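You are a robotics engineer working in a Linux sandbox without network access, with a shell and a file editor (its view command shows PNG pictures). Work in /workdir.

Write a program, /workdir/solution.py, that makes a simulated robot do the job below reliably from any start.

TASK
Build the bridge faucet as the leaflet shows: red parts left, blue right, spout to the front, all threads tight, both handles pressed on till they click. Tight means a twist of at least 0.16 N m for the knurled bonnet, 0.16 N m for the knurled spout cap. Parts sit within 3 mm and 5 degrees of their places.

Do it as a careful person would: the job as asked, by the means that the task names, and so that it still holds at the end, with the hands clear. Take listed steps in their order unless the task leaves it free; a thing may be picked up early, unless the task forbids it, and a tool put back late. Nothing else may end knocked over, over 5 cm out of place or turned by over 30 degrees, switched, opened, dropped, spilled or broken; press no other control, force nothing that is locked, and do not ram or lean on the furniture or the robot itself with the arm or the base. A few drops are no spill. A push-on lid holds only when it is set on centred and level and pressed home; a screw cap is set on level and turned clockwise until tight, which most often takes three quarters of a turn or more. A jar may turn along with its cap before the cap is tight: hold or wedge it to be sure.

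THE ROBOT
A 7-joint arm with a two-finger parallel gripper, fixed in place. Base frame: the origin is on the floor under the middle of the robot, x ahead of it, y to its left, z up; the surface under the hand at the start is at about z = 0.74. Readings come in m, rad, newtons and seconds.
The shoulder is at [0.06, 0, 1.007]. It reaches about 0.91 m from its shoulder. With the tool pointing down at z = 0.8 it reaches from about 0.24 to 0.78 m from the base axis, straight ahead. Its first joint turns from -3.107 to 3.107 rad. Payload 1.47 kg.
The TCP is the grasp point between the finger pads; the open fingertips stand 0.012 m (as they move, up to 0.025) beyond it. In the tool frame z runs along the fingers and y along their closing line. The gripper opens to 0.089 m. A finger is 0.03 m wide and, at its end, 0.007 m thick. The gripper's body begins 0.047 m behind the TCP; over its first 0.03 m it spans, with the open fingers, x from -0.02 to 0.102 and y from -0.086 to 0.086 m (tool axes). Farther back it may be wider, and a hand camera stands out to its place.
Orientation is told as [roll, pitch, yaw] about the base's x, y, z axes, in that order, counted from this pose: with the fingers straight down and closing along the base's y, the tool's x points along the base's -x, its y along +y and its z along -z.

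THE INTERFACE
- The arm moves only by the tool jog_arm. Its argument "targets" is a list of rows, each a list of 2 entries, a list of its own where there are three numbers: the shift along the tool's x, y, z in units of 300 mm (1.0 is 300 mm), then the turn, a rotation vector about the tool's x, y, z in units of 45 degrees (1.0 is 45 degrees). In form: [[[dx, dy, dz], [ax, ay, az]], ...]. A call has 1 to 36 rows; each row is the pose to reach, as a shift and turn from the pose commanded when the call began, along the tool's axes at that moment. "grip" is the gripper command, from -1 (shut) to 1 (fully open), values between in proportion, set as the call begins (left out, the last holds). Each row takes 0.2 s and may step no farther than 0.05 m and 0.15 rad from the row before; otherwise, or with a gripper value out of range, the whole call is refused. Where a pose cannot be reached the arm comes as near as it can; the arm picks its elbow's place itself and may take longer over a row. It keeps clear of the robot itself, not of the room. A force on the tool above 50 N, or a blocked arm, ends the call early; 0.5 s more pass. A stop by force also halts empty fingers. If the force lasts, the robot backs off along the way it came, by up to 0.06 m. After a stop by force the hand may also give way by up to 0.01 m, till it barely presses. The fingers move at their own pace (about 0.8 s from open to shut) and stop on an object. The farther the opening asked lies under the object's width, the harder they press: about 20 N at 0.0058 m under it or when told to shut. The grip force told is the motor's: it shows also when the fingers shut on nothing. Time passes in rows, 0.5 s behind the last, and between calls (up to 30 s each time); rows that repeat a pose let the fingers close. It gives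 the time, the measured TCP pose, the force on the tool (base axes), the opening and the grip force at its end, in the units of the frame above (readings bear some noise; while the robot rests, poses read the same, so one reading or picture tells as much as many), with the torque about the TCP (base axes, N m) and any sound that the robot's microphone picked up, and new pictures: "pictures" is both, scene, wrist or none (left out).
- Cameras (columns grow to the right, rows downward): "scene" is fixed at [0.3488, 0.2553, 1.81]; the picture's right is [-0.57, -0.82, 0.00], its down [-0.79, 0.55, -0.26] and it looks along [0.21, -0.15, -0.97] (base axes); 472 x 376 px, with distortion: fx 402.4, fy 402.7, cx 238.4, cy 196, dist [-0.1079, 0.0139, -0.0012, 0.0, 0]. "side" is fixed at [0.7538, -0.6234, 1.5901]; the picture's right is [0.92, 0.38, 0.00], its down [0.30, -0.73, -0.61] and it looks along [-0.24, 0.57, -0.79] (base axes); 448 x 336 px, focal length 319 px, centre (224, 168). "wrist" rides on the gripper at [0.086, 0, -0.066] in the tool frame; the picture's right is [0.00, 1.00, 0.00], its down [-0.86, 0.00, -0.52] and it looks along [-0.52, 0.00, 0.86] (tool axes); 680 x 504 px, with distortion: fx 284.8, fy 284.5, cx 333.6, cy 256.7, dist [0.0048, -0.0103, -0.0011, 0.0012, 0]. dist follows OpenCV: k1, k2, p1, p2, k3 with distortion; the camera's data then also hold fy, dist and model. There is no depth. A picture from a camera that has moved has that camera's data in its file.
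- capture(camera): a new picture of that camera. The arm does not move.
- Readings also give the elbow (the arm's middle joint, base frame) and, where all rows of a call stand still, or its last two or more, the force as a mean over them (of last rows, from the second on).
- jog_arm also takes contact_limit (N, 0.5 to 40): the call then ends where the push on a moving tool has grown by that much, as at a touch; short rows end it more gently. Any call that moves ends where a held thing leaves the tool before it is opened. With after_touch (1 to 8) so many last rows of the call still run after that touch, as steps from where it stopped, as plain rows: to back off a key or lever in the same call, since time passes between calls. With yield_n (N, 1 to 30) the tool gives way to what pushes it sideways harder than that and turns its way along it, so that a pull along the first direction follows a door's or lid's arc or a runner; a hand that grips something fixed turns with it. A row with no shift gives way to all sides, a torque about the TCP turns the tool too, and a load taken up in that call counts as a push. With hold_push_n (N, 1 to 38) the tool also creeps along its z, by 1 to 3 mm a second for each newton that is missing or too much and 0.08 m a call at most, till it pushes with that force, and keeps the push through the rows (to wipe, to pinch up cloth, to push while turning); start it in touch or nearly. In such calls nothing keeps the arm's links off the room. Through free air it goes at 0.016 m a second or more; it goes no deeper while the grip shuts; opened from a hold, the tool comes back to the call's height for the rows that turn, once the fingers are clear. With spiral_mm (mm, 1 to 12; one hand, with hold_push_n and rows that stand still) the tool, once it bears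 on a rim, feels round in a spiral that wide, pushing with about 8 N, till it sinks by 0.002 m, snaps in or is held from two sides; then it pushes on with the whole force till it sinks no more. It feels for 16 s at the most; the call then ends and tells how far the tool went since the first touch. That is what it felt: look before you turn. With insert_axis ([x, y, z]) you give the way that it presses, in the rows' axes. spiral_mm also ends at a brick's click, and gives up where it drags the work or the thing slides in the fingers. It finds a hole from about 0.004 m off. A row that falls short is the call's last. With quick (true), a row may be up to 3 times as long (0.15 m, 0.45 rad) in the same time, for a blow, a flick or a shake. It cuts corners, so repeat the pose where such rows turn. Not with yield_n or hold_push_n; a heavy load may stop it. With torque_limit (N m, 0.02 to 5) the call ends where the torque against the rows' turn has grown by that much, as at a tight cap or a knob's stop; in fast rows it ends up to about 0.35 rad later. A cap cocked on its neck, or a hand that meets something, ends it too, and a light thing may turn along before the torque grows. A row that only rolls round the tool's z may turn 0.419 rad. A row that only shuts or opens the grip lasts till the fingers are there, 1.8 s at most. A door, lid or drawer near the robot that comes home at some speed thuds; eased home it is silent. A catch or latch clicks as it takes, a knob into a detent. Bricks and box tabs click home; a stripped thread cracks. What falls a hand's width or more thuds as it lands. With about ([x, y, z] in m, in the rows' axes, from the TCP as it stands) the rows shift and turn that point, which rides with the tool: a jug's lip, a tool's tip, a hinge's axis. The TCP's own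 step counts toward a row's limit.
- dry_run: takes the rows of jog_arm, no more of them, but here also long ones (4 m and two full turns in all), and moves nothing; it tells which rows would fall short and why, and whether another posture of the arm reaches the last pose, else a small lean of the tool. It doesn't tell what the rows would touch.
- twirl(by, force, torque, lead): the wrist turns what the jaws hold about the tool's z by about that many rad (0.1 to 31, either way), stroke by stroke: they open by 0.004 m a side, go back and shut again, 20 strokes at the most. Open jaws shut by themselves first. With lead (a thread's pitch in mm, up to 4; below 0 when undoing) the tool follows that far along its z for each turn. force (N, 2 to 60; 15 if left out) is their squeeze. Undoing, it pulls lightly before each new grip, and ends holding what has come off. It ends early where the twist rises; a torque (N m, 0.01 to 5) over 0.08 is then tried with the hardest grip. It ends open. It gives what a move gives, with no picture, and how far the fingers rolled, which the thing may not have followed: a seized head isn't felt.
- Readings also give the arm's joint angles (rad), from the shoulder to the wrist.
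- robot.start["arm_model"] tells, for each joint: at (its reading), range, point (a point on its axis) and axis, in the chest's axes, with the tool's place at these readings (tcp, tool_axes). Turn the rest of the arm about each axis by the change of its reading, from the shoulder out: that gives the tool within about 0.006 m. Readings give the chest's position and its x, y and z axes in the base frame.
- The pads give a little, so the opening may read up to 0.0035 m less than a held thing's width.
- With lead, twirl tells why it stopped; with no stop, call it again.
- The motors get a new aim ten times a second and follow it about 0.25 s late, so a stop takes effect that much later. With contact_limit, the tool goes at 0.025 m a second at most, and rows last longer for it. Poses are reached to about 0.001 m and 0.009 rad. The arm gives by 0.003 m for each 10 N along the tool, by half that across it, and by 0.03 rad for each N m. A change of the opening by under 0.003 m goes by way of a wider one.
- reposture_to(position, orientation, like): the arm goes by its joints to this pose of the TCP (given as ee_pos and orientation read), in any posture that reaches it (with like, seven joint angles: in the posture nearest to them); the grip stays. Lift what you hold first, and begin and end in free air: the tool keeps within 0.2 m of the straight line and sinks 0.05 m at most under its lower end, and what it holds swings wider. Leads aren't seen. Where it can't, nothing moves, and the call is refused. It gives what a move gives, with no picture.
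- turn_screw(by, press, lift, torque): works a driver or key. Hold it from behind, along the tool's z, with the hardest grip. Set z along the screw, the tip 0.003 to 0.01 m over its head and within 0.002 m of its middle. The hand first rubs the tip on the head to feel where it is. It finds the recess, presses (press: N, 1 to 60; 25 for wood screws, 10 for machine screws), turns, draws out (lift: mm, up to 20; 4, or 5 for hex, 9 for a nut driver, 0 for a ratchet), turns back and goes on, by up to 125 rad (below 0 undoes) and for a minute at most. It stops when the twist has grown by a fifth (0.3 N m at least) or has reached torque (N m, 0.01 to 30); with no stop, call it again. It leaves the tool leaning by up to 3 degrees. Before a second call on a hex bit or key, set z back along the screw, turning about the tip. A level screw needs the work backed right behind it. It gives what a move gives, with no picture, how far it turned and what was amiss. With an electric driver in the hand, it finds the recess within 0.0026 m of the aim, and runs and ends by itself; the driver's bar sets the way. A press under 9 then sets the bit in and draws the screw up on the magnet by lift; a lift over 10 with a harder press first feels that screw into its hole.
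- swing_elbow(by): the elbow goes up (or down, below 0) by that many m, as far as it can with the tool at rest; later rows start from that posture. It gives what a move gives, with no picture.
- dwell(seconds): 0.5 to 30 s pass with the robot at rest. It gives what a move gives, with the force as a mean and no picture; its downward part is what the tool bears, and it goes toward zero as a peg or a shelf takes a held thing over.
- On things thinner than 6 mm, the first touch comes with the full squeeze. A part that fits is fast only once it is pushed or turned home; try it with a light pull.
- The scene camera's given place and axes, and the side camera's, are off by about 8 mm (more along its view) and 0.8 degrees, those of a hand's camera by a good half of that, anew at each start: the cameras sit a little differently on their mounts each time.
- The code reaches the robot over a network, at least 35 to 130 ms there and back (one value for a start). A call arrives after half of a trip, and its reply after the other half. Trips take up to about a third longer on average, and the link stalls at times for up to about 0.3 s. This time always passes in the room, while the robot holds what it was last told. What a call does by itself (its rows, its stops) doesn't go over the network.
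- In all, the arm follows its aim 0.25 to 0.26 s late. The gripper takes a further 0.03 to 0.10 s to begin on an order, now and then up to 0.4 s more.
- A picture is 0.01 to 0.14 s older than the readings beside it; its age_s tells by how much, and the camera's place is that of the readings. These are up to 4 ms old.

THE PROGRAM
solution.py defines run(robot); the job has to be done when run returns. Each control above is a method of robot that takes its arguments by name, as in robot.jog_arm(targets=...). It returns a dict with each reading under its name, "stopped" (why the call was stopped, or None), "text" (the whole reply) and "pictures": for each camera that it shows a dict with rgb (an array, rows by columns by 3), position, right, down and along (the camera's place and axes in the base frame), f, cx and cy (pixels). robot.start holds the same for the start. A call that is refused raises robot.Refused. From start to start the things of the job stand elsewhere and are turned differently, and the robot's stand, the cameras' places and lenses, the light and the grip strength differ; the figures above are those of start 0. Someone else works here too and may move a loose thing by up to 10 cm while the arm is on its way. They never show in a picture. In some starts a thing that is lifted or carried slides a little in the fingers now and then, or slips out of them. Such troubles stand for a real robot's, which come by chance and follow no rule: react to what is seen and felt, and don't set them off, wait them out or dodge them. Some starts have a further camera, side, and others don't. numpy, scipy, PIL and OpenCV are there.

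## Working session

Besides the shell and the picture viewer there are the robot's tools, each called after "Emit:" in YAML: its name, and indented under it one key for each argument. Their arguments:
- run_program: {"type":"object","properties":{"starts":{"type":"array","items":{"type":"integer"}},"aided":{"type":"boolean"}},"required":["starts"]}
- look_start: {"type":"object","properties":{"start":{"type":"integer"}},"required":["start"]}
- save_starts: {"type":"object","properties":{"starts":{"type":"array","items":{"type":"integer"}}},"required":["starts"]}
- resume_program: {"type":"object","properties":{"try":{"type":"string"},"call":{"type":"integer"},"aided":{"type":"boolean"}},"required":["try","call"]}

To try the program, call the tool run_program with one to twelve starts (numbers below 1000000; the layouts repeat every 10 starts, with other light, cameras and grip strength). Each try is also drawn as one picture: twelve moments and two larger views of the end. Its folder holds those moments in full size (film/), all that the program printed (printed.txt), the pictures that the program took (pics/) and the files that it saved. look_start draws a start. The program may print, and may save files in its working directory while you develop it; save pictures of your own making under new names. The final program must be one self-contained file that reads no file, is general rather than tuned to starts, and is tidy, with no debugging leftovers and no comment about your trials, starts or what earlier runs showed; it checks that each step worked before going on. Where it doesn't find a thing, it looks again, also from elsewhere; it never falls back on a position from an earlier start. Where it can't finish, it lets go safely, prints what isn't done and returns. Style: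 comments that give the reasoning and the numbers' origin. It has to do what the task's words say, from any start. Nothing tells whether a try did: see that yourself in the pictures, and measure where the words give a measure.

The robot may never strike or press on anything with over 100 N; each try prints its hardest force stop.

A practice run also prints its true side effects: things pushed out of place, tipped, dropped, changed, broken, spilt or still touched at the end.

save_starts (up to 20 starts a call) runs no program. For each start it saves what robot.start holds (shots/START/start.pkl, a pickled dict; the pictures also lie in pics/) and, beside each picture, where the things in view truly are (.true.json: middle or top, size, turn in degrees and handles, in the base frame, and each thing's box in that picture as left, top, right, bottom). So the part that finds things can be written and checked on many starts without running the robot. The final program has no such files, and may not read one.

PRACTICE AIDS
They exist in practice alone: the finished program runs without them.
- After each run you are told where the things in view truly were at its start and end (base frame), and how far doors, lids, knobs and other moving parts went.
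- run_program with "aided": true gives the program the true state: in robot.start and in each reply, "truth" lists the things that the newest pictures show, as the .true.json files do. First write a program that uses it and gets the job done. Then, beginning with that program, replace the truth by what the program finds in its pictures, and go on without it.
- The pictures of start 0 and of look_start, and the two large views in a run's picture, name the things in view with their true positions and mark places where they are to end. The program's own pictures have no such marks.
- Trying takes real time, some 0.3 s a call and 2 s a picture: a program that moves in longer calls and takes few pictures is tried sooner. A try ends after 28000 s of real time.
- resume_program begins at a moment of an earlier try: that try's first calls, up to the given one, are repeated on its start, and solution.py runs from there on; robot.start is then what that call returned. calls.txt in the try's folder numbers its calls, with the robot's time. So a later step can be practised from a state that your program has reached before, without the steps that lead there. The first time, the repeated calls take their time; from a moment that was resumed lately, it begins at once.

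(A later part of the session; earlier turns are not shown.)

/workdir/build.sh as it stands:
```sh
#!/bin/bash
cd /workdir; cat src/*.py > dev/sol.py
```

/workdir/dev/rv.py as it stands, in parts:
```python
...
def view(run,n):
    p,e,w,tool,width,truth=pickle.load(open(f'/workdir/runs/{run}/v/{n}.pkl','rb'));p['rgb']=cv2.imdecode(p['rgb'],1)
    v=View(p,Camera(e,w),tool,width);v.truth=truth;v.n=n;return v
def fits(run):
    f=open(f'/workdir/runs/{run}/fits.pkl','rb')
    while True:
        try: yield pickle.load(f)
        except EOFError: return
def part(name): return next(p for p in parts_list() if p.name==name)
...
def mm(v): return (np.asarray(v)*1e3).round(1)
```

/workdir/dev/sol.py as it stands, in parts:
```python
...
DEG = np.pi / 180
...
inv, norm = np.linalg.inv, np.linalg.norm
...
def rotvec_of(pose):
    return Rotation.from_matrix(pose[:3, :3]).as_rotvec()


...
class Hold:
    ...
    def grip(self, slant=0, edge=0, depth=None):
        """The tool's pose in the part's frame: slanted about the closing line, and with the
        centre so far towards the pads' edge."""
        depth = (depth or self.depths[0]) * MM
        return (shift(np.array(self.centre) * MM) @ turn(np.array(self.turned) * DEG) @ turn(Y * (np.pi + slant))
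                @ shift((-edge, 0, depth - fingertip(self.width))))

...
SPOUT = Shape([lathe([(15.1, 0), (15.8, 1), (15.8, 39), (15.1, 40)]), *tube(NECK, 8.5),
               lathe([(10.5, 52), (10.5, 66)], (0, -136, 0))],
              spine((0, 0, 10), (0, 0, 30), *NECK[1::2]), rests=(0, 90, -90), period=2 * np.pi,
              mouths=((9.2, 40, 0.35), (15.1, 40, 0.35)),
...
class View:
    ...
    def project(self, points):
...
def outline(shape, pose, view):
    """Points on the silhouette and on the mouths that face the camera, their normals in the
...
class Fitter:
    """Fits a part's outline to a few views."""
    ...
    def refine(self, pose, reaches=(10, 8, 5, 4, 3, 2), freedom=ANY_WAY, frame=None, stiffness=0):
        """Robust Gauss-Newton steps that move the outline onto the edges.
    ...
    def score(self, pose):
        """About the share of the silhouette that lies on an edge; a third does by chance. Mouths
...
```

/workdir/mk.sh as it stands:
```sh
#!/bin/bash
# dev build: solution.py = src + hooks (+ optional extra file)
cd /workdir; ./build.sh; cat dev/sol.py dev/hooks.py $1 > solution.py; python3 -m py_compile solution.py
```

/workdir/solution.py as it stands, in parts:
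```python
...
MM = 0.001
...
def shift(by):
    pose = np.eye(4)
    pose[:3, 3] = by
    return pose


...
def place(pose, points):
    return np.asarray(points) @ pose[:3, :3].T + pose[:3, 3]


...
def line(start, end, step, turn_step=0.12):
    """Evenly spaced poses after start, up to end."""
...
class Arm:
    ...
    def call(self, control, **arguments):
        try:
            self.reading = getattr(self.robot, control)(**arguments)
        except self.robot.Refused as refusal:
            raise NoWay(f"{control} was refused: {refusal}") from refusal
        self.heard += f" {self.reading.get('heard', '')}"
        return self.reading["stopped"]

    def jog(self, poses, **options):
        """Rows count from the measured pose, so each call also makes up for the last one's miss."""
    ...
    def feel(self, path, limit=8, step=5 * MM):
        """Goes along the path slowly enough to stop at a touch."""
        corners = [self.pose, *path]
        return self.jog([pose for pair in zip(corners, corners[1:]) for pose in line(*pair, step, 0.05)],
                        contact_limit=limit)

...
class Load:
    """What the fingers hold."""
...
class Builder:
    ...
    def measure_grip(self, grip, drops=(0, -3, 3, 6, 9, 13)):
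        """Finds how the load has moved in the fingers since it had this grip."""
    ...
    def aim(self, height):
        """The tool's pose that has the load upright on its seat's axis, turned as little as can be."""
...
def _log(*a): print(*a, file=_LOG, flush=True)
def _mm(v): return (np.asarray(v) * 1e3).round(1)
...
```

View /workdir/tmp/m2.png

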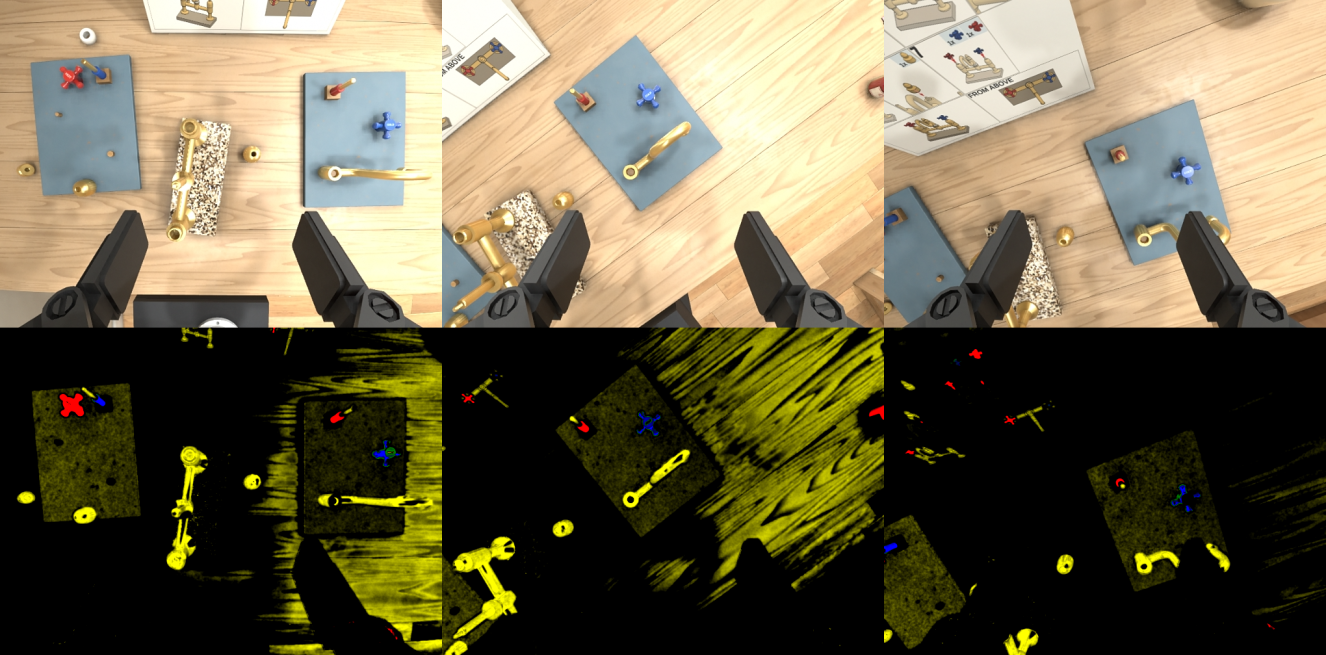

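View /workdir/tmp/m.png

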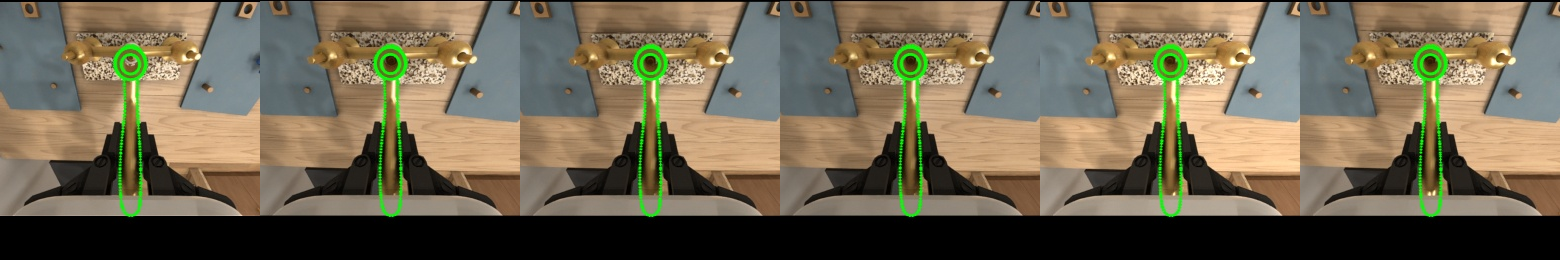

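```bash
cd /workdir && cat > tmp/sp.py <<'EOF'
import sys; sys.path.insert(0,'dev')
from rv import *
run=sys.argv[1];want=list(map(int,sys.argv[2].split(',')));T=[];p=part('spout')
for name,held,ns,g,pose,bp in fits(run):
    if held and ns[0] in want:
        v=view(run,ns[0]);f=Fitter(p,[v],held=True);q=f.refine(pose,(8,6,4,3,3,2,2,2));t=[t for t in v.truth if 'swan' in t['name']][0]
        r=lambda P:(rotvec_of(inv(bp)@P)/DEG).round(1)
        print(ns,'est',r(pose),mm((inv(bp)@pose)[:3,3]),f'{f.score(pose):.2f}','free',r(q),mm((inv(bp)@q)[:3,3]),f'{f.score(q):.2f}','tool',r(v.tool@inv(SPOUT.holds[0].grip())),'w',v.width,t['tilt'],t['foot_top_z'])
        k=2;im=cv2.resize(v.rgb,None,fx=k,fy=k,interpolation=cv2.INTER_CUBIC)
        for P,c in((pose,(0,255,0)),(q,(255,0,255))):
            for u in (v.project(outline(SPOUT,P,v)[0])+.5)*k-.5: cv2.circle(im,tuple((u*16).astype(int).tolist()),16,c,-1,cv2.LINE_AA,4)
        T.append(im[:,450:900] if len(sys.argv)<4 else cv2.resize(im,None,fx=.55,fy=.55,interpolation=cv2.INTER_AREA))
cv2.imwrite('tmp/m.png',np.hstack(T)[...,::-1])
EOF
python3 tmp/sp.py 019_start24 77,86,94,120; grep -n -B1 -A12 'held v78 ' runs/019_start24/log.txt | cut -c1-190 | sed -E 's/ +/ /g; s/q357 \[[^]]*\]//'
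```

```text
[77] est [-0.2 -0.1  0.1] [  0.1  -0.  199.5] 0.95 free [-3.  -0.1 -0.9] [  0.   -2.3 199.7] 0.93 tool [ 0.4 -0.1 -0. ] w 0.0178 0 [0.942, 1.07]
[86] est [ 0.2 -0.   0.1] [  0.2  -0.1 165.7] 0.91 free [-2.   0.5 -1. ] [ -0.2  -1.7 166.7] 0.89 tool [ 1.3 -0.  -0.3] w 0.0178 2 [0.907, 1.037]
[94] est [ 0.3 -0.  -0.1] [  1.   -0.3 161.7] 0.83 free [-1.5 -0.7 -0.9] [  1.4  -1.4 162.6] 0.84 tool [ 1.1 -0.  -0.4] w 0.0178 3 [0.9, 1.035]
[120] est [ 0.1 -0.  -0.2] [ -0.4  -0.5 160.4] 0.77 free [ 0.4 -0.2 -0.8] [ -0.4   0.2 162.6] 0.93 tool [ 0.1 -0.  -0.4] w 0.0178 4 [0.898, 1.035]
570- #439 828.3 jog_1 {'pictures': 'wrist'} [ 590.6 -166.7 254.8] F [-0.25, -0.09, -2.43] [0.01, -0.03, 0.0] w 0.0178 28.2  
571: held v78 0.00 tilt 0.4 TRUTH d[ 1.4 -1.6 -4.7] tilt 1 dyaw 0.2 moved [-0.9 -0.2 0.6] -0.6 seat [ -1.2 -1. 161.5] spin 0.3
572- #440 829.6 jog_9 {'contact_limit': 2.5} [ 590.4 -166.8 254.6] F [-0.2, 0.3, -1.5] [0.0, -0.02, -0.01] w 0.0178 28.5  STOP stopped in row 3: the force on the 
573- #441 830.4 jog_1 {'pictures': 'wrist'} [ 590.5 -166.7 254.8] F [-0.38, 0.07, -2.58] [0.01, -0.02, 0.04] w 0.0178 27.7  
574- held v79 0.00 tilt 0.4 TRUTH d[ 1.3 -1.6 -4.7] tilt 1 dyaw 0.3 moved [-0.8 -0.2 0.5] -0.5 seat [ -1.3 -1. 161.6] spin 0.3
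575- #442 831.3 jog_1 {'contact_limit': 12} [ 591.5 -167.8 258.6] F [0.1, 0.1, -1.8] [0.01, -0.03, 0.03] w 0.0178 28.0  
576- #443 832.0 jog_1 {'pictures': 'wrist'} [ 591.4 -167.6 258.3] F [-0.02, 0.03, -3.06] [-0.01, -0.03, 0.0] w 0.0178 28.2  
577- held v80 0.00 tilt 0.3 TRUTH d[ 1.3 -1.5 -5.2] tilt 1 dyaw 0.3 moved [-0.6 -0.2 0.4] -0.4 seat [ -0.3 0. 165.2] spin 0.3
578- #444 834.4 jog_9 {'contact_limit': 2.5} [ 591. -166.6 255.3] F [1.2, -1.2, -2.3] [-0.01, -0.02, -0.01] w 0.0178 28.0  STOP stopped in row 7: the force on th
579- #445 835.1 jog_1 {'pictures': 'wrist'} [ 591.1 -166.7 255.5] F [0.01, 0.2, -2.56] [-0.02, 0.0, -0.05] w 0.0178 28.2  
580- held v81 0.00 tilt 0.5 TRUTH d[ 0.9 -0.6 -5. ] tilt 1 dyaw 0.7 moved [-1. -0.2 0.6] -0.7 seat [ -0.9 -0.6 162.1] spin -0.2
581- #446 836.3 jog_9 {'contact_limit': 2.5} [ 590.8 -166.6 255.3] F [-0.4, -0.4, -3.6] [-0.03, -0.04, -0.01] w 0.0178 27.8  STOP stopped in row 3: the force on t
582- #447 837.1 jog_1 {'pictures': 'wrist'} [ 590.8 -166.6 255.3] F [-0.08, 0.09, -3.04] [0.01, -0.02, 0.03] w 0.0178 28.0  
583- held v82 0.00 tilt 0.3 TRUTH d[ 1.7 -0.6 -5.2] tilt 1 dyaw 0.7 moved [-1. -0.1 0.7] -0.7 seat [ -0.7 -0.5 162.1] spin -0.2
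```

View /workdir/tmp/m.png

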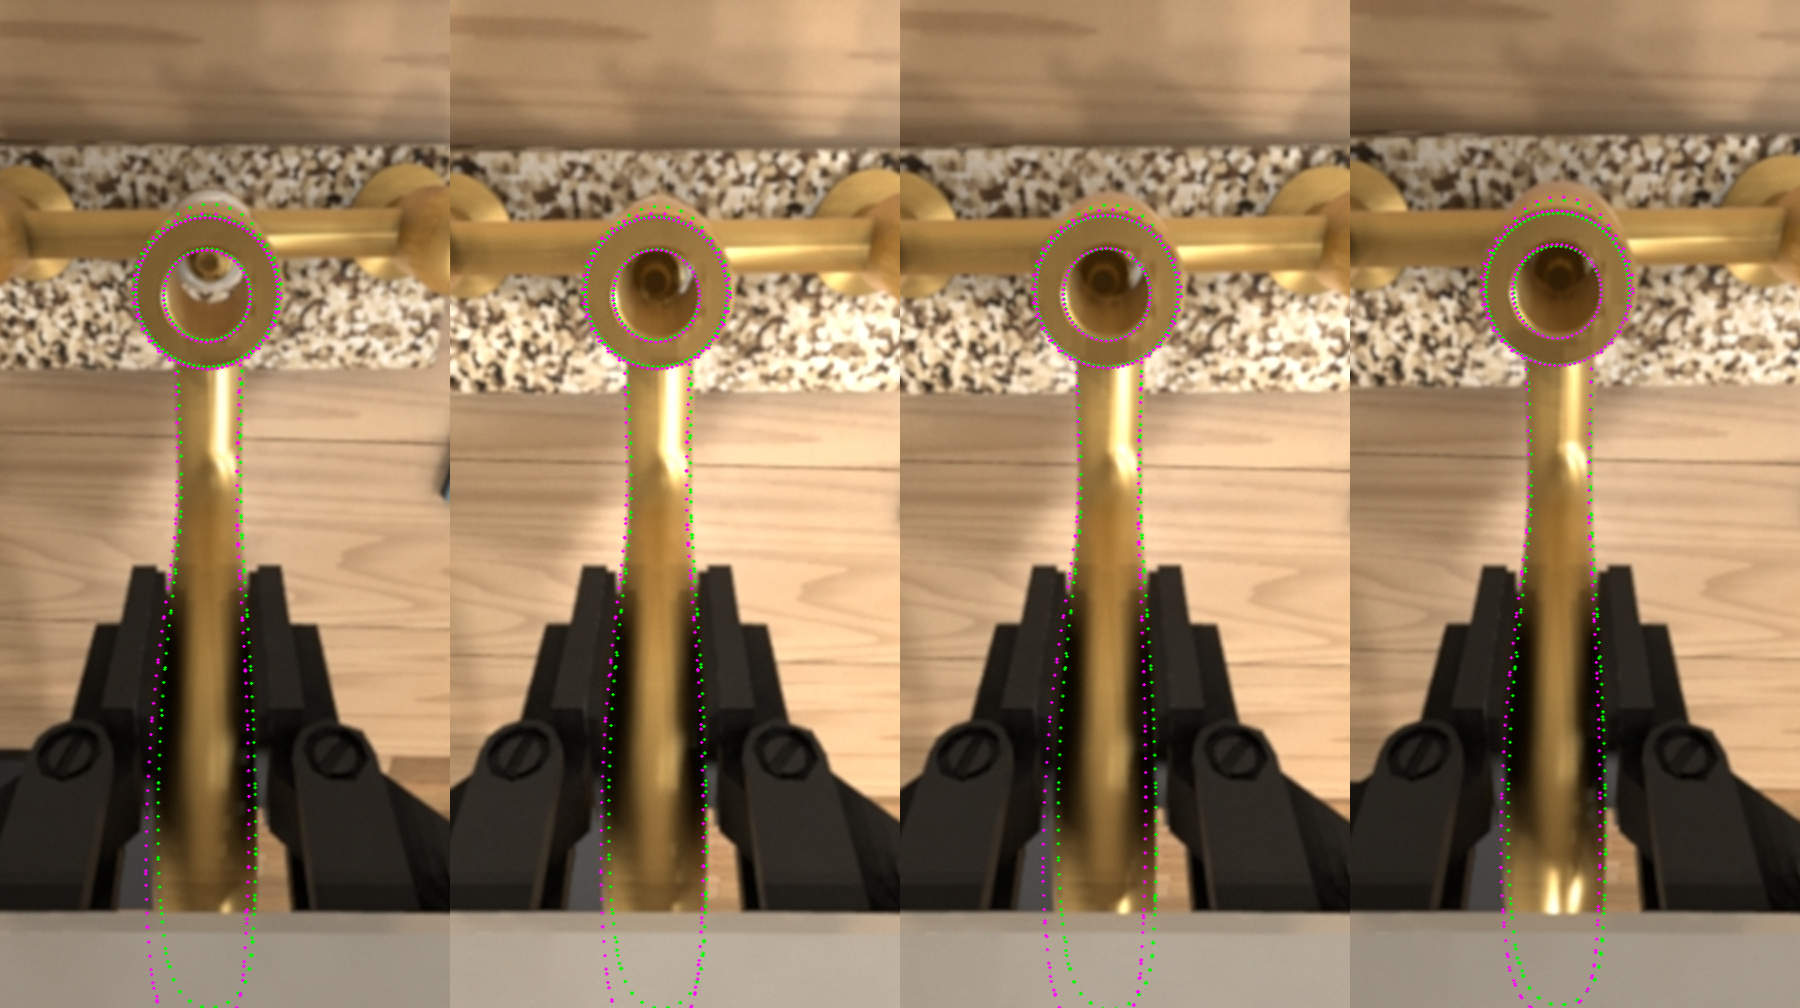

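```bash
cd /workdir && cat > pk.sh <<'EOF'
#!/bin/bash
# pecks per put_on
for r in "$@"; do echo -n "$r: "; awk '/^INSTALL/{p=$NF} /^PUT_ON/{if(on)printf "%s%d ",q,n; on=1;n=0;q=substr(p,1,3)} /^(INSPECT|RECOVER)/{if(on)printf "%s%d ",q,n; on=0} on&&/jog_[12] \{.contact_limit.: 12/{n++}' runs/$r/log.txt; echo; done
EOF
chmod +x pk.sh; ./pk.sh $(ls runs | grep -E '^01[89]'); python3 tmp/sp.py 019_start24 134,190 full
```

```text
018_start0: car0 car0 bon0 bon0 col0 spo3 cap0 han0 han0 
018_start1: car0 car0 bon0 bon0 col0 spo1 cap0 han0 han0 
018_start4: car0 car0 bon0 bon0 col0 spo2 cap0 han0 han0 
018_start5: car0 car0 bon0 bon0 col0 spo0 cap0 han0 han0 
019_start20: car0 car0 bon0 bon1 col0 spo2 cap0 han0 han0 
019_start21: car0 car0 bon0 bon0 col0 col0 spo0 cap1 han0 han0 
019_start22: car0 car0 bon0 bon0 col0 spo2 cap0 han0 han0 
019_start23: car0 car0 bon0 bon0 col0 spo0 cap0 han0 han1 
019_start24: car0 car0 bon0 bon0 col2 spo15 spo15 spo0 spo15 spo15 spo15 
019_start25: car0 car0 bon1 bon0 col0 spo2 cap1 han0 han0 
019_start26: car0 car0 bon0 bon0 col0 spo0 cap0 han2 han0 
019_start27: car0 car2 bon0 bon0 col0 spo2 cap0 han0 han0 
019_start28: 
019_start29: car0 car0 bon0 bon0 col0 spo15 spo0 cap0 han0 han0 
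019_start30: car0 car0 bon1 bon0 col0 spo1 cap0 han0 han2 
019_start31: car0 car0 bon0 bon0 col0 spo0 cap0 han0 han0 
[134] est [-0.   0.4 -0.1] [ -0.5  -0.2 233.1] 0.69 free [-1.2  7.  -1. ] [ -5.8  -0.8 231.3] 0.86 tool [-34.5  34.2 -84.7] w 0.018 5 [0.97, 1.101]
[190] est [-0.1 -0.1 -0.4] [ -0.1  -0.4 248.8] 0.73 free [-1.4 -1.9  1.4] [ -0.7  -1.  247.9] 0.88 tool [-39.2  38.8 -83.5] w 0.0183 1 [0.988, 1.118]
```

View /workdir/tmp/m.png

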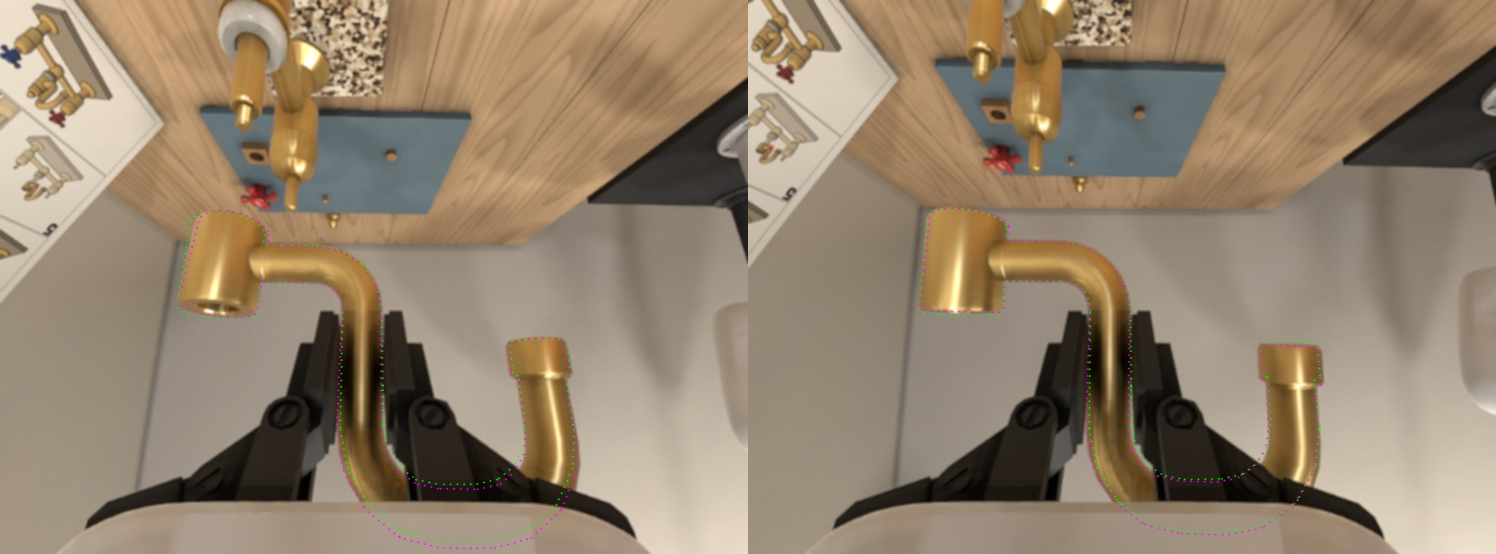

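```bash
cd /workdir && grep -n -A3 'held v77 ' runs/019_start24/log.txt | cut -c1-120; cat > dev/res.py <<'EOF'
# res.py RUN STATE body.py -> builds solution.py that restores the state and runs body.py's go(b)
import sys,base64,zlib,subprocess
run,n,body=sys.argv[1:4]
blob=base64.b64encode(zlib.compress(open(f'/workdir/runs/{run}/state/{n}.pkl','rb').read())).decode()
open('/workdir/tmp/extra.py','w').write(f'''
import base64 as _b64, zlib as _z
def run(robot):
    d=_pk.loads(_z.decompress(_b64.b64decode("{blob}")));b=Builder(robot);s=b.scene;_S.b=b
    vars(b.arm).update(d['arm']);b.arm.camera.error,b.arm.camera.wood=d['cam'];s.table=d['table']
    s.ground,s.furniture=[cv2.imdecode(m,-1).astype(np.float32)/20000 for m in d['maps']]
    for p,v in zip([s.body]+s.parts,d['parts']): vars(p).update(v)
    go(b)
'''+open(body).read())
subprocess.run(['/workdir/mk.sh','/workdir/tmp/extra.py'])
EOF
cat > tmp/x1.py <<'EOF'
def go(b):
    p=b.scene.parts[5];h=SPOUT.holds[0];b.load=Load(p,h,h.grip());arm=b.arm;R=b.scene.body.pose[:3,:3]
    arm.feel([b.aim(.183)]);arm.feel([b.aim(.171)],3,2*MM);c=b.aim(.171)
    def rd(tag):
        arm.call('dwell',seconds=1.0);l=arm.reading
        _log('P',tag,_mm((arm.pose[:3,3]-c[:3,3])@R),_mm((place(arm.pose,inv(h.grip())[:3,3])-place(c,inv(h.grip())[:3,3]))@R)[:2],(np.array(l.get('mean force',l['wrist_force']))@R).round(2))
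    rd('free');_log(list(arm.reading.keys()),arm.reading['text'][:600]);rd('free');rd('free')
    for ax in (Y,X):
        for d in [3,4,5,6,7,6,5,4,3,0,-3,-4,-5,-6,-7,-6,-5,-4,0,3,4,5,6,0]:
            t=shift(R@ax*d*MM)@c;arm.jog(line(arm.pose,t,MM));rd(d)
        b.measure_grip(h.grip(),(0,))
EOF
python3 dev/res.py 019_start24 407 tmp/x1.py
```

```text
558:  held v77 0.00 tilt 0.2 TRUTH d[ 1.2 -1.5 -4.9] tilt 0 dyaw 0.1 moved [-0.6 -0.2  3.4] -0.4 seat [  0.1  -0.  199.5
559-    #429 818.0 jog_4 {'contact_limit': 8} [ 590.7 -167.8  276.9] F [0.6, 0.0, -2.5] [0.01, -0.03, 0.0] w 0.0178 28.1
560-    #430 820.0 jog_7 {'contact_limit': 2.5} [ 591.5 -166.3  263.8] F [-0.6, 0.5, -3.9] [-0.01, -0.03, 0.0] w 0.0178 
561-    #431 820.7 jog_1  [ 590.8 -167.   261.5] F [0.8, 0.1, -2.4] [0.02, -0.03, -0.01] w 0.0178 28.1 q357 [-0.06  0.02
```

Emit:
resume_program:
  try: "019_start24"
  call: 428
  aided: true

```text
start 24: the program ran to its end; ended at 950 s after 103 calls; force stops 0; side effects: faucet spout is still touched; picture: runs/020_start24/film.png
truly, at the start (base frame, m): faucet body on its granite slab middle [0.632, -0.165, 0.829], turned -88.0 degrees; red cartridge middle [0.744, -0.42, 0.791], turned -96.0 degrees; blue cartridge middle [0.73, 0.065, 0.791], turned -90.0 degrees; porcelain collar middle [0.473, -0.049, 0.747], turned 153.0 degrees; swan neck spout middle [0.555, -0.454, 0.815], turned -6.0 degrees; knurled bonnet middle [0.522, -0.212, 0.757], turned 103.0 degrees; hot handle middle [0.754, 0.157, 0.769], turned 102.0 degrees; knurled bonnet middle [0.737, -0.221, 0.757], turned 58.0 degrees; cold handle middle [0.637, -0.521, 0.769], turned 175.0 degrees; knurled spout cap middle [0.643, 0.266, 0.758], turned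 87.0 degrees; collar board middle [0.62, 0.125, 0.753], turned -90.0 degrees
truly, at the end (base frame, m): faucet body on its granite slab middle [0.632, -0.165, 0.829], turned -88.0 degrees; red cartridge middle [0.65, -0.064, 0.874], turned -89.0 degrees; blue cartridge middle [0.657, -0.264, 0.874], turned -130.0 degrees; porcelain collar middle [0.654, -0.164, 0.859], turned 140.0 degrees; swan neck spout middle [0.591, -0.168, 0.976], turned -88.0 degrees; knurled bonnet middle [0.657, -0.264, 0.864], turned 109.0 degrees; hot handle middle [0.754, 0.157, 0.769], turned 102.0 degrees; knurled bonnet middle [0.651, -0.064, 0.864], turned 87.0 degrees; cold handle middle [0.637, -0.521, 0.769], turned 175.0 degrees; knurled spout cap middle [0.643, 0.266, 0.758], turned 87.0 degrees; leaflet middle [0.926, -0.18, 0.873], turned -92.0 degrees; collar board middle [0.62, 0.125, 0.753], turned -90.0 degrees; spout board middle [0.628, -0.468, 0.764], turned -96.0 degrees
```

```bash
cd /workdir && r=$(ls runs | tail -1); echo $r; grep -vE '^    #' runs/$r/log.txt | sed -E 's/ +/ /g; s/\[ /[/g' | cut -c1-900
```

```text
020_start24
P free [-1.4 0.5 0.2] [-0.8 0.3] [-0.1 -0.02 -3. ]
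['stopped', 'text', 'time_s', 'ee_pos', 'orientation', 'wrist_force', 'mean force', 'wrist_torque', 'width', 'gripper_force', 'joint angles', 'elbow', 'chest position', 'chest axes', 'truth', 'pictures'] time_s: 821.0
ee_pos: [0.591, -0.1649, 1.0021]
orientation: [0.006, -0.002, -3.108]
wrist_force: [-0.6, -0.9, -2.5]
mean force: [-0.02, 0.1, -3.0]
wrist_torque: [0.02, -0.05, -0.01]
width: 0.0179
gripper_force: 28.4
joint angles: [-0.248, 0.274, -0.059, 1.592, 0.01, 1.274, -0.34]
elbow: [0.1857, -0.0381, 1.2744]
chest position: [0.0001, 0.0001, 1.0068]
chest axes: [[1.0, 0.0, -0.0001], [0.0, 1.0, 0.0], [0.0001, 0.0, 1.0]]
P free [-1.4 0.5 0.2] [-0.8 0.3] [0.08 0.04 -2.87]
P free [-1.4 0.5 0.2] [-0.8 0.3] [0.15 0.07 -3.13]
P 3 [0.5 3.5 0.4] [0.6 3.7] [-0.51 -1.02 -2.88]
P 4 [0.5 3.5 0.4] [0.6 3.7] [-0.17 -1.19 -2.79]
P 5 [-0.4 4.5 -0.6] [-0.3 3.9] [0.25 -1.85 -2.25]
P 6 [-0. 4.9 -0.3] [-0.2 4.9] [0.11 -2.49 -2.32]
P 7 [0.1 7.9 0.6] [-0.5 8.1] [-0.07 -2.55 -1.92]
P 6 [0.1 6.4 0.3] [0.3 7. ] [0.08 0.08 -2.94]
P 5 [-0.1 5.2 0.5] [0.4 4.7] [-0.21 -0.3 -2.81]
P 4 [-0.3 3.7 -0.5] [-0.8 4.1] [0.02 -0.09 -2.74]
P 3 [-0.3 3.8 -0.5] [-0.3 3.4] [0.35 0.05 -2.99]
P 0 [0.3 -0. -0.2] [0.6 -0. ] [-0.04 -0.19 -3.03]
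P -3 [-0.2 -3.2 -0.5] [-0. -3.] [0.26 2.08 -3.91]
P -4 [0.5 -3.7 -0.6] [0.6 -3.6] [-0.26 1.32 -3.38]
P -5 [0.2 -5.5 1.5] [-0.2 -6. ] [0.03 0.06 -3.04]
P -6 [-0.3 -6.3 -0.5] [-0.6 -6. ] [-0.13 0.23 -2.93]
P -7 [-0. -6.5 -0.1] [-0. -6.5] [-0.72 1.36 -3.41]
P -6 [0.5 -6.1 1.1] [0.6 -6.6] [-0.02 0.14 -3. ]
P -5 [-0.6 -4.9 -0.4] [-0.4 -4.7] [0.05 -0.17 -2.95]
P -4 [0.1 -4.4 -0.3] [0.3 -4.2] [0.09 -0.06 -2.93]
P 0 [-0.1 -0. 0. ] [-0.5 0.3] [0.21 -0.08 -2.87]
P 3 [0.3 2.6 -0.3] [0.3 2.8] [0.22 -0.01 -2.9 ]
P 4 [-0.5 3.9 0.1] [0.1 3. ] [-0.34 -2.76 -1.86]
P 5 [0.2 5.2 1. ] [-0.4 5.4] [0.41 -2.75 -2.39]
P 6 [-0.3 5.9 -0.3] [-0. 6.2] [0.17 -1.9 -2.05]
P 0 [0.1 0.9 -0.4] [-0.3 1.1] [0.03 0.11 -2.84]
 held v1 0.00 tilt 3.2 TRUTH d[1.1 -1.4 -3.1] tilt 3 dyaw 0.2 moved [-4.6 -0.1 3.8] -3.3 seat [-0.4 -3.5 167. ] spin 0.2
P 3 [3.5 -0.4 0.4] [4. -0.6] [-0.36 0.23 -2.82]
P 4 [3.9 0.4 -0.8] [4.1 -0. ] [-0.93 0.18 -3.16]
P 5 [5.2 0. 0.2] [4.6 0.5] [-1.95 0.41 -2.42]
P 6 [5.2 0. 0.1] [4.8 0.5] [-1.61 -0.06 -2.39]
P 7 [6.6 0.1 -0.2] [6.5 -0.6] [-2.87 0.1 -2.39]
P 6 [7.1 -0.1 -0.6] [6.9 -0.2] [-2.88 0.17 -3.2 ]
P 5 [5.1 0.4 1.1] [6. 0.7] [0.05 0.14 -2.98]
P 4 [4.3 -0.1 0.2] [4.5 -0.2] [0.15 -0.08 -2.94]
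P 3 [2.9 0.1 -1.2] [2.6 0.5] [-0.09 -0.12 -3.16]
P 0 [-0.7 -0.6 0.7] [-0.5 -0.8] [-0.47 0.17 -2.78]
P -3 [-2.8 -0.5 -0.5] [-2.6 -0.7] [-0.08 0.09 -3.09]
P -4 [-4. -0.1 1. ] [-3.6 -0.3] [0.55 0. -2.74]
P -5 [-3.9 0.2 -0.2] [-3.5 0.4] [2.06 -1.29 -2.76]
P -6 [-6. -0.8 -0.6] [-5.6 -0.6] [3.26 -0.17 -3.58]
P -7 [-5.9 -0.2 -0.1] [-5.9 -0.5] [3.92 -1.99 -3.75]
P -6 [-5.9 -0.2 -0.1] [-5.9 -0.5] [3.96 -1.99 -3.14]
P -5 [-5.7 -0.2 -0.1] [-6.1 -0.4] [3.35 -2.1 -2.92]
P -4 [-5.4 1. 0.3] [-5.5 1.2] [2.34 -0.7 -3.85]
P 0 [-0.5 1. 0. ] [-1.6 1.5] [0.1 -0.06 -2.8 ]
P 3 [2.8 -0.4 0. ] [2.7 -0.1] [-0.17 0.06 -3.2 ]
P 4 [4.2 -0.4 -0.4] [3.9 -0.5] [-0.33 -0.45 -3.1 ]
P 5 [4.1 0.5 -0.3] [4.1 0.2] [-2.35 -0.4 -2.7 ]
P 6 [5.3 -1. 0. ] [5. -1.] [-3.05 -0.22 -3.43]
P 0 [1.6 0.3 1.1] [2.7 0.6] [0.16 0.15 -3.02]
 held v2 0.00 tilt 0.4 TRUTH d[0.5 -1.1 -2.6] tilt 0 dyaw -0.1 moved [0. -0.4 0.1] 0.0 seat [2.3 0.6 172.3] spin -0.0
```

```bash
cd /workdir; ls; wc -l src/*.py; cat mk.sh build.sh; cat src/1_geometry.py
```

```text
__pycache__
build.sh
cl.sh
dev
lg.sh
mk.sh
pics
pk.sh
runs
shots
solution.py
src
start0
tmp
  275 src/1_geometry.py
  314 src/2_vision.py
  207 src/3_scene.py
  171 src/4_arm.py
  225 src/5_planner.py
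  441 src/6_task.py
 1633 total
#!/bin/bash
# dev build: solution.py = src + hooks (+ optional extra file)
cd /workdir; ./build.sh; cat dev/sol.py dev/hooks.py $1 > solution.py; python3 -m py_compile solution.py
#!/bin/bash
cd /workdir; cat src/*.py > dev/sol.py
"""Builds the bridge faucet in the leaflet's order: cartridges, bonnets, collar, spout, cap, handles.

Everything is found with the wrist camera, whose mounting error is first worked out from
its own pictures. Parts are located by fitting their outlines, on the table, in the hand
and on the faucet. Moves are checked against a height map of the table.

Poses are 4 x 4 matrices in metres. Shapes are written in mm, as measured in close
pictures; a part's origin is the middle of its underside and its z is its axis.
"""
import itertools
from contextlib import suppress
from dataclasses import dataclass, replace
from functools import cached_property, lru_cache, partial
from types import SimpleNamespace

import cv2
import numpy as np
from scipy.optimize import least_squares
from scipy.spatial.transform import Rotation

MM = 0.001
DEG = np.pi / 180
X, Y, Z = np.eye(3)
WIDE_OPEN = 89 * MM
inv, norm = np.linalg.inv, np.linalg.norm


class Trouble(Exception):
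    """A step did not work; the caller looks again and retries."""


class NoWay(Trouble):
    """The arm can't get there."""


# ---------------------------------------------------------------- poses

def shift(by):
    pose = np.eye(4)
    pose[:3, 3] = by
    return pose


def turn(rotvec, about=(0, 0, 0)):
    pose = np.eye(4)
    pose[:3, :3] = cv2.Rodrigues(np.array(rotvec, float))[0]
    pose[:3, 3] = about - pose[:3, :3] @ about
    return pose


def place(pose, points):
    return np.asarray(points) @ pose[:3, :3].T + pose[:3, 3]


def rotvec_of(pose):
    return Rotation.from_matrix(pose[:3, :3]).as_rotvec()


def tilt_of(pose):
    return np.arccos(np.clip(pose[2, 2], -1, 1))


def heading_of(vector):
    return np.arctan2(vector[1], vector[0])


def spin_of(pose):
    """The turn about z that is left when the tilt is taken out."""
    return np.arctan2(pose[1, 0] - pose[0, 1], pose[0, 0] + pose[1, 1])


def wrap(angle, period=2 * np.pi):
    return (angle + period / 2) % period - period / 2


def unit(vectors):
    return vectors / norm(vectors, axis=-1, keepdims=True)


def steps(start, end, step):
    """Evenly spaced numbers after start, up to end."""
    return np.linspace(start, end, int(abs(end - start) / step) + 2)[1:]


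def line(start, end, step, turn_step=0.12):
    """Evenly spaced poses after start, up to end."""
    way = inv(start) @ end
    rotvec = rotvec_of(way)
    count = max(1, int(np.ceil(max(norm(way[:3, 3]) / step, norm(rotvec) / turn_step))))
    return [start @ shift(way[:3, 3] * k / count) @ turn(rotvec * k / count)
            for k in range(1, count + 1)]


# ---------------------------------------------------------------- shapes

def lathe(profile, at=(0, 0, 0), rotvec=(0, 0, 0)):
    """Points on a convex turned piece, from its (radius, height) pairs."""
    angle = np.linspace(0, 2 * np.pi, 32, endpoint=False)
    points = [np.c_[r * np.cos(angle), r * np.sin(angle), np.full(32, z)] for r, z in profile]
    return place(shift(at) @ turn(rotvec), np.vstack(points)) * MM


def box(xs, ys, zs):
    return np.array(list(itertools.product(xs, ys, zs))) * MM


def tube(path, radius):
    """Convex pieces of a bent tube whose middle line lies in the y-z plane."""
    rings = [lathe([(radius, 0)], point, X * np.arctan2(-way[1], way[2]))
             for point, way in zip(path, np.gradient(path, axis=0))]
    return [np.vstack(pair) for pair in zip(rings, rings[1:])]


@dataclass(eq=False)
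class Hold:
    """A place where a part can be pinched."""
    centre: tuple               # mm
    width: float                # m
    depths: tuple               # how far the fingertips may pass the centre, in mm, best first
    turned: tuple = (0, 0, 0)   # rotation vector in degrees that takes the part's y to the closing line
    for_fitting: bool = True    # else it only serves to turn the part over or get it out of a corner
    slack: float = 16 * MM      # how much wider the fingers open to get round it

    def grip(self, slant=0, edge=0, depth=None):
        """The tool's pose in the part's frame: slanted about the closing line, and with the
        centre so far towards the pads' edge."""
        depth = (depth or self.depths[0]) * MM
        return (shift(np.array(self.centre) * MM) @ turn(np.array(self.turned) * DEG) @ turn(Y * (np.pi + slant))
                @ shift((-edge, 0, depth - fingertip(self.width))))

    @property
    def opening(self):
        return min(self.width + self.slack, WIDE_OPEN)


def spare_hold(height, width, turned=(0, 0, 0)):
    return Hold((0, 0, height), width * MM, (7, 3), turned, for_fitting=False)


@dataclass(eq=False)
class Shape:
    pieces: list                # convex point sets whose union is the thing
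    spine: np.ndarray           # points well inside it, in its main colour
    holds: tuple = ()
    mouths: tuple = ()          # rims within the outline: radius, height, and the cosine of the
                                # line of sight with z beyond which they show
    rests: tuple = (0,)         # tilts in degrees in which it can lie, or lean on a board's edge
    lay_downs: tuple = ()       # tilts at which letting go brings it nearer to upright, best first
    period: float = 0           # it looks the same after this turn about z; 0 if it is round

    @cached_property
    def points(self):
        return np.vstack(self.pieces)

    @cached_property
    def middle(self):
        return self.spine.mean(0)

    @cached_property
    def spins(self):
        return [turn(Z * angle) for angle in np.arange(0, 6.28, self.period or 15 * DEG)]


def spine(*points):
    return np.array(points) * MM


def bend(y, z, radius, start):
    """A quarter circle in the y-z plane, anticlockwise from this angle."""
    return [(0, y + radius * np.cos(a), z + radius * np.sin(a)) for a in np.linspace(start, start + 90, 5) * DEG]


NECK = np.array([(0, -12, 17.7), (0, -26, 17.7), *bend(-41, 38.7, 21, 180)[::-1], (0, -62, 54), (0, -62, 70),
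                 *bend(-91, 85.5, 29, 0), *bend(-107, 85.5, 29, 90), (0, -136, 66)])
SLAB = box((-135, 135), (-80.5, 35.5), (0, 22))
BOARD = 14 * MM                 # thickness of the boards that parts are laid out on
END_TO_END = (90, 0, 0)

CARTRIDGE = Shape([lathe([(7.5, 0), (8.5, 1.5), (8.5, 34)]), lathe([(4.8, 34), (4.8, 72.5), (3.3, 74)])],
                  spine((0, 0, 20)), rests=(0, 92),
                  holds=(Hold((0, 0, 52), 9.6 * MM, (10, 6, 3)), spare_hold(20, 17), spare_hold(37, 74, END_TO_END)))
BONNET = Shape([lathe([(19.3, 0), (20, 1.5), (19.8, 15), (18, 24), (15.3, 29), (12.5, 32), (9, 34)])],
               spine((0, 0, 16)), holds=(Hold((0, 0, 11), 39 * MM, (7, 4)), spare_hold(17, 34, END_TO_END)),
               mouths=((6.2, 33.3, 0.35), (14.7, 0.3, -0.35), (19, 0, -0.35), (5.7, 30, -0.94)),
               rests=(0, 25, 60, 95, 148), lay_downs=(0, 15, 30, 90))
COLLAR = Shape([lathe([(15.5, 0), (18, 4), (18, 10), (15.5, 14)])],
               spine((0, 0, 7)), holds=(Hold((0, 0, 8), 35 * MM, (5, 3)), spare_hold(7, 14, END_TO_END)),
               mouths=((9.2, 14, 0.35), (15.5, 14, 0.35), (9.2, 0, -0.35), (15.5, 0, -0.35)),
               rests=(0, 35, 90), lay_downs=(0, 20, 40))
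CAP = Shape([lathe([(13, 0), (15, 2), (15, 14), (6.8, 18)]), lathe([(6.8, 18), (9.8, 25), (6.8, 32), (1.5, 36)])],
            spine((0, 0, 13)), mouths=((5, 0, -0.35),),
            holds=(Hold((0, 0, 10), 29.5 * MM, (7, 4)), spare_hold(25, 19.5), spare_hold(18, 36, END_TO_END)),
            rests=(0, 30, 75, 114), lay_downs=(0, 15, 30))
HANDLE = Shape([lathe([(10.6, 0), (13, 29), (12, 30)])]
               + [place(turn(Z * k * np.pi / 2), lathe(profile, (0, 0, 20.5), Y * np.pi / 2)) for k in range(4)
                  for profile in ([(4.4, 9), (4.2, 19.5)], [(4.2, 19.5), (6.5, 23.5), (6.5, 28), (2.5, 31)])],
               spine((0, 0, 18)), rests=(0, 50, 180), lay_downs=(0, 15, 50, 75), period=np.pi / 2,
               holds=(Hold((0, 0, 20.5), 62 * MM, (10, 5)),
                      *(Hold((13, 13, 20.5), 50 * MM, (8, 4), (0, 0, heading), False) for heading in (45, 225))))
# The spout is pinched at its upright neck, over its centre of mass: held by the sleeve it
# would swing round. The first hold puts the camera over the sleeve; the others are for a
# spout that lies on its side.
SPOUT = Shape([lathe([(15.1, 0), (15.8, 1), (15.8, 39), (15.1, 40)]), *tube(NECK, 8.5),
               lathe([(10.5, 52), (10.5, 66)], (0, -136, 0))],
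              spine((0, 0, 10), (0, 0, 30), *NECK[1::2]), rests=(0, 90, -90), period=2 * np.pi,
              mouths=((9.2, 40, 0.35), (15.1, 40, 0.35)),
              holds=(Hold((0, -65, 76), 18 * MM, (10,), (0, 0, -90)),
                     *(Hold((0, -62, 62), 18 * MM, (7, 4), (0, 0, heading)) for heading in (0, 180))))
# The body's origin is on the table under the riser. The leaflet's view from above has the
# slab's wide side (-y) in front, so left is -x.
BODY = Shape([lathe(profile, (x, 0, 0)) for x in (-100, 100) for profile in (
                 [(28, 20), (28, 23), (12, 34)], [(12, 34), (12, 71)], [(19, 71), (19, 108)],
                 [(13.5, 108), (13.5, 116.5), (12, 118)])]
             + [lathe([(10, -90), (10, 90)], (0, 0, 82), Y * np.pi / 2), lathe([(12, 66), (17, 74), (17, 100)]),
                lathe([(19, 108), (19, 112)]), lathe([(7.7, 112), (7.7, 166)]), lathe([(3.8, 166), (3.8, 178)])],
             spine(*[(x, 0, 82) for x in range(-100, 101, 25)],
                   *[(x, 0, z) for x in (-100, 100) for z in (30, 55)]), period=2 * np.pi)


@dataclass(eq=False)
class Seat:
    """How a part goes on; heights are those of its underside over the table."""
    top: float                  # it clears what it goes over or into
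    entry: float                # the close fit begins
    rest: float                 # it is home, or sits on its thread
    push: float                 # N; a greater push on the way means that it has caught
    thread: float = 0           # how far it sinks in the three turns of its thread


@dataclass(eq=False)
class Part:
    name: str
    shape: Shape
    colour: str
    across: float = 0           # its place along the bridge
    seat: Seat = None
    pose: np.ndarray = None     # where it was last seen or put; None if not known
    fitted: bool = False        # it sits on the faucet

    @property
    def middle(self):
        return place(self.pose, self.shape.middle)


def fingertip(width):
    """How far the fingertips stand beyond the TCP: the fingers swing on 55 mm links, from
    12 mm when fully open to 25 mm at an opening of 18 mm."""
    return np.sqrt((55 * MM) ** 2 - (width / 2 - 9 * MM) ** 2) - 30 * MM


def finger_boxes(width):
    """Pad, shank, knuckle and outer link of both fingers, in the tool frame."""
    half, tip = width / 2 / MM, fingertip(width) / MM
    finger = [box((-15, 15), (half, half + 7), (tip - 10, tip)),
              box((-15, 15), (half, half + 13), (tip - 40, tip - 10)),
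              box((-15, 15), (half, half + 22), (tip - 54, tip - 40)),
              box((-15, 15), (half + 5, half + 36), (tip - 68, tip - 54)),
              box((-7, 7), (half + 5, half + 52), (tip - 100, tip - 68))]
    return finger + [corners * (1, -1, 1) for corners in finger]


PALM = [box((-24, 24), (-54, 54), (-90, -47)), box((-55, 38), (-54, 54), (-175, -90))]
CAMERA_BOXES = [box((70, 110), (-15, 15), (-100, -60)), box((38, 70), (-7, 7), (-125, -92))]


@lru_cache
def hand_points(width):
    """Points on the hand, closer together than the thinnest obstacle is wide."""
    points = []
    for corners in finger_boxes(width) + PALM + CAMERA_BOXES:
        low, high = corners.min(0), corners.max(0)
        ticks = [np.linspace(a, b, int((b - a) / (8 * MM)) + 2) for a, b in zip(low, high)]
        grid = np.array(list(itertools.product(*ticks)))
        points.append(grid[((grid == low) | (grid == high)).any(1)])
    return np.vstack(points)
```

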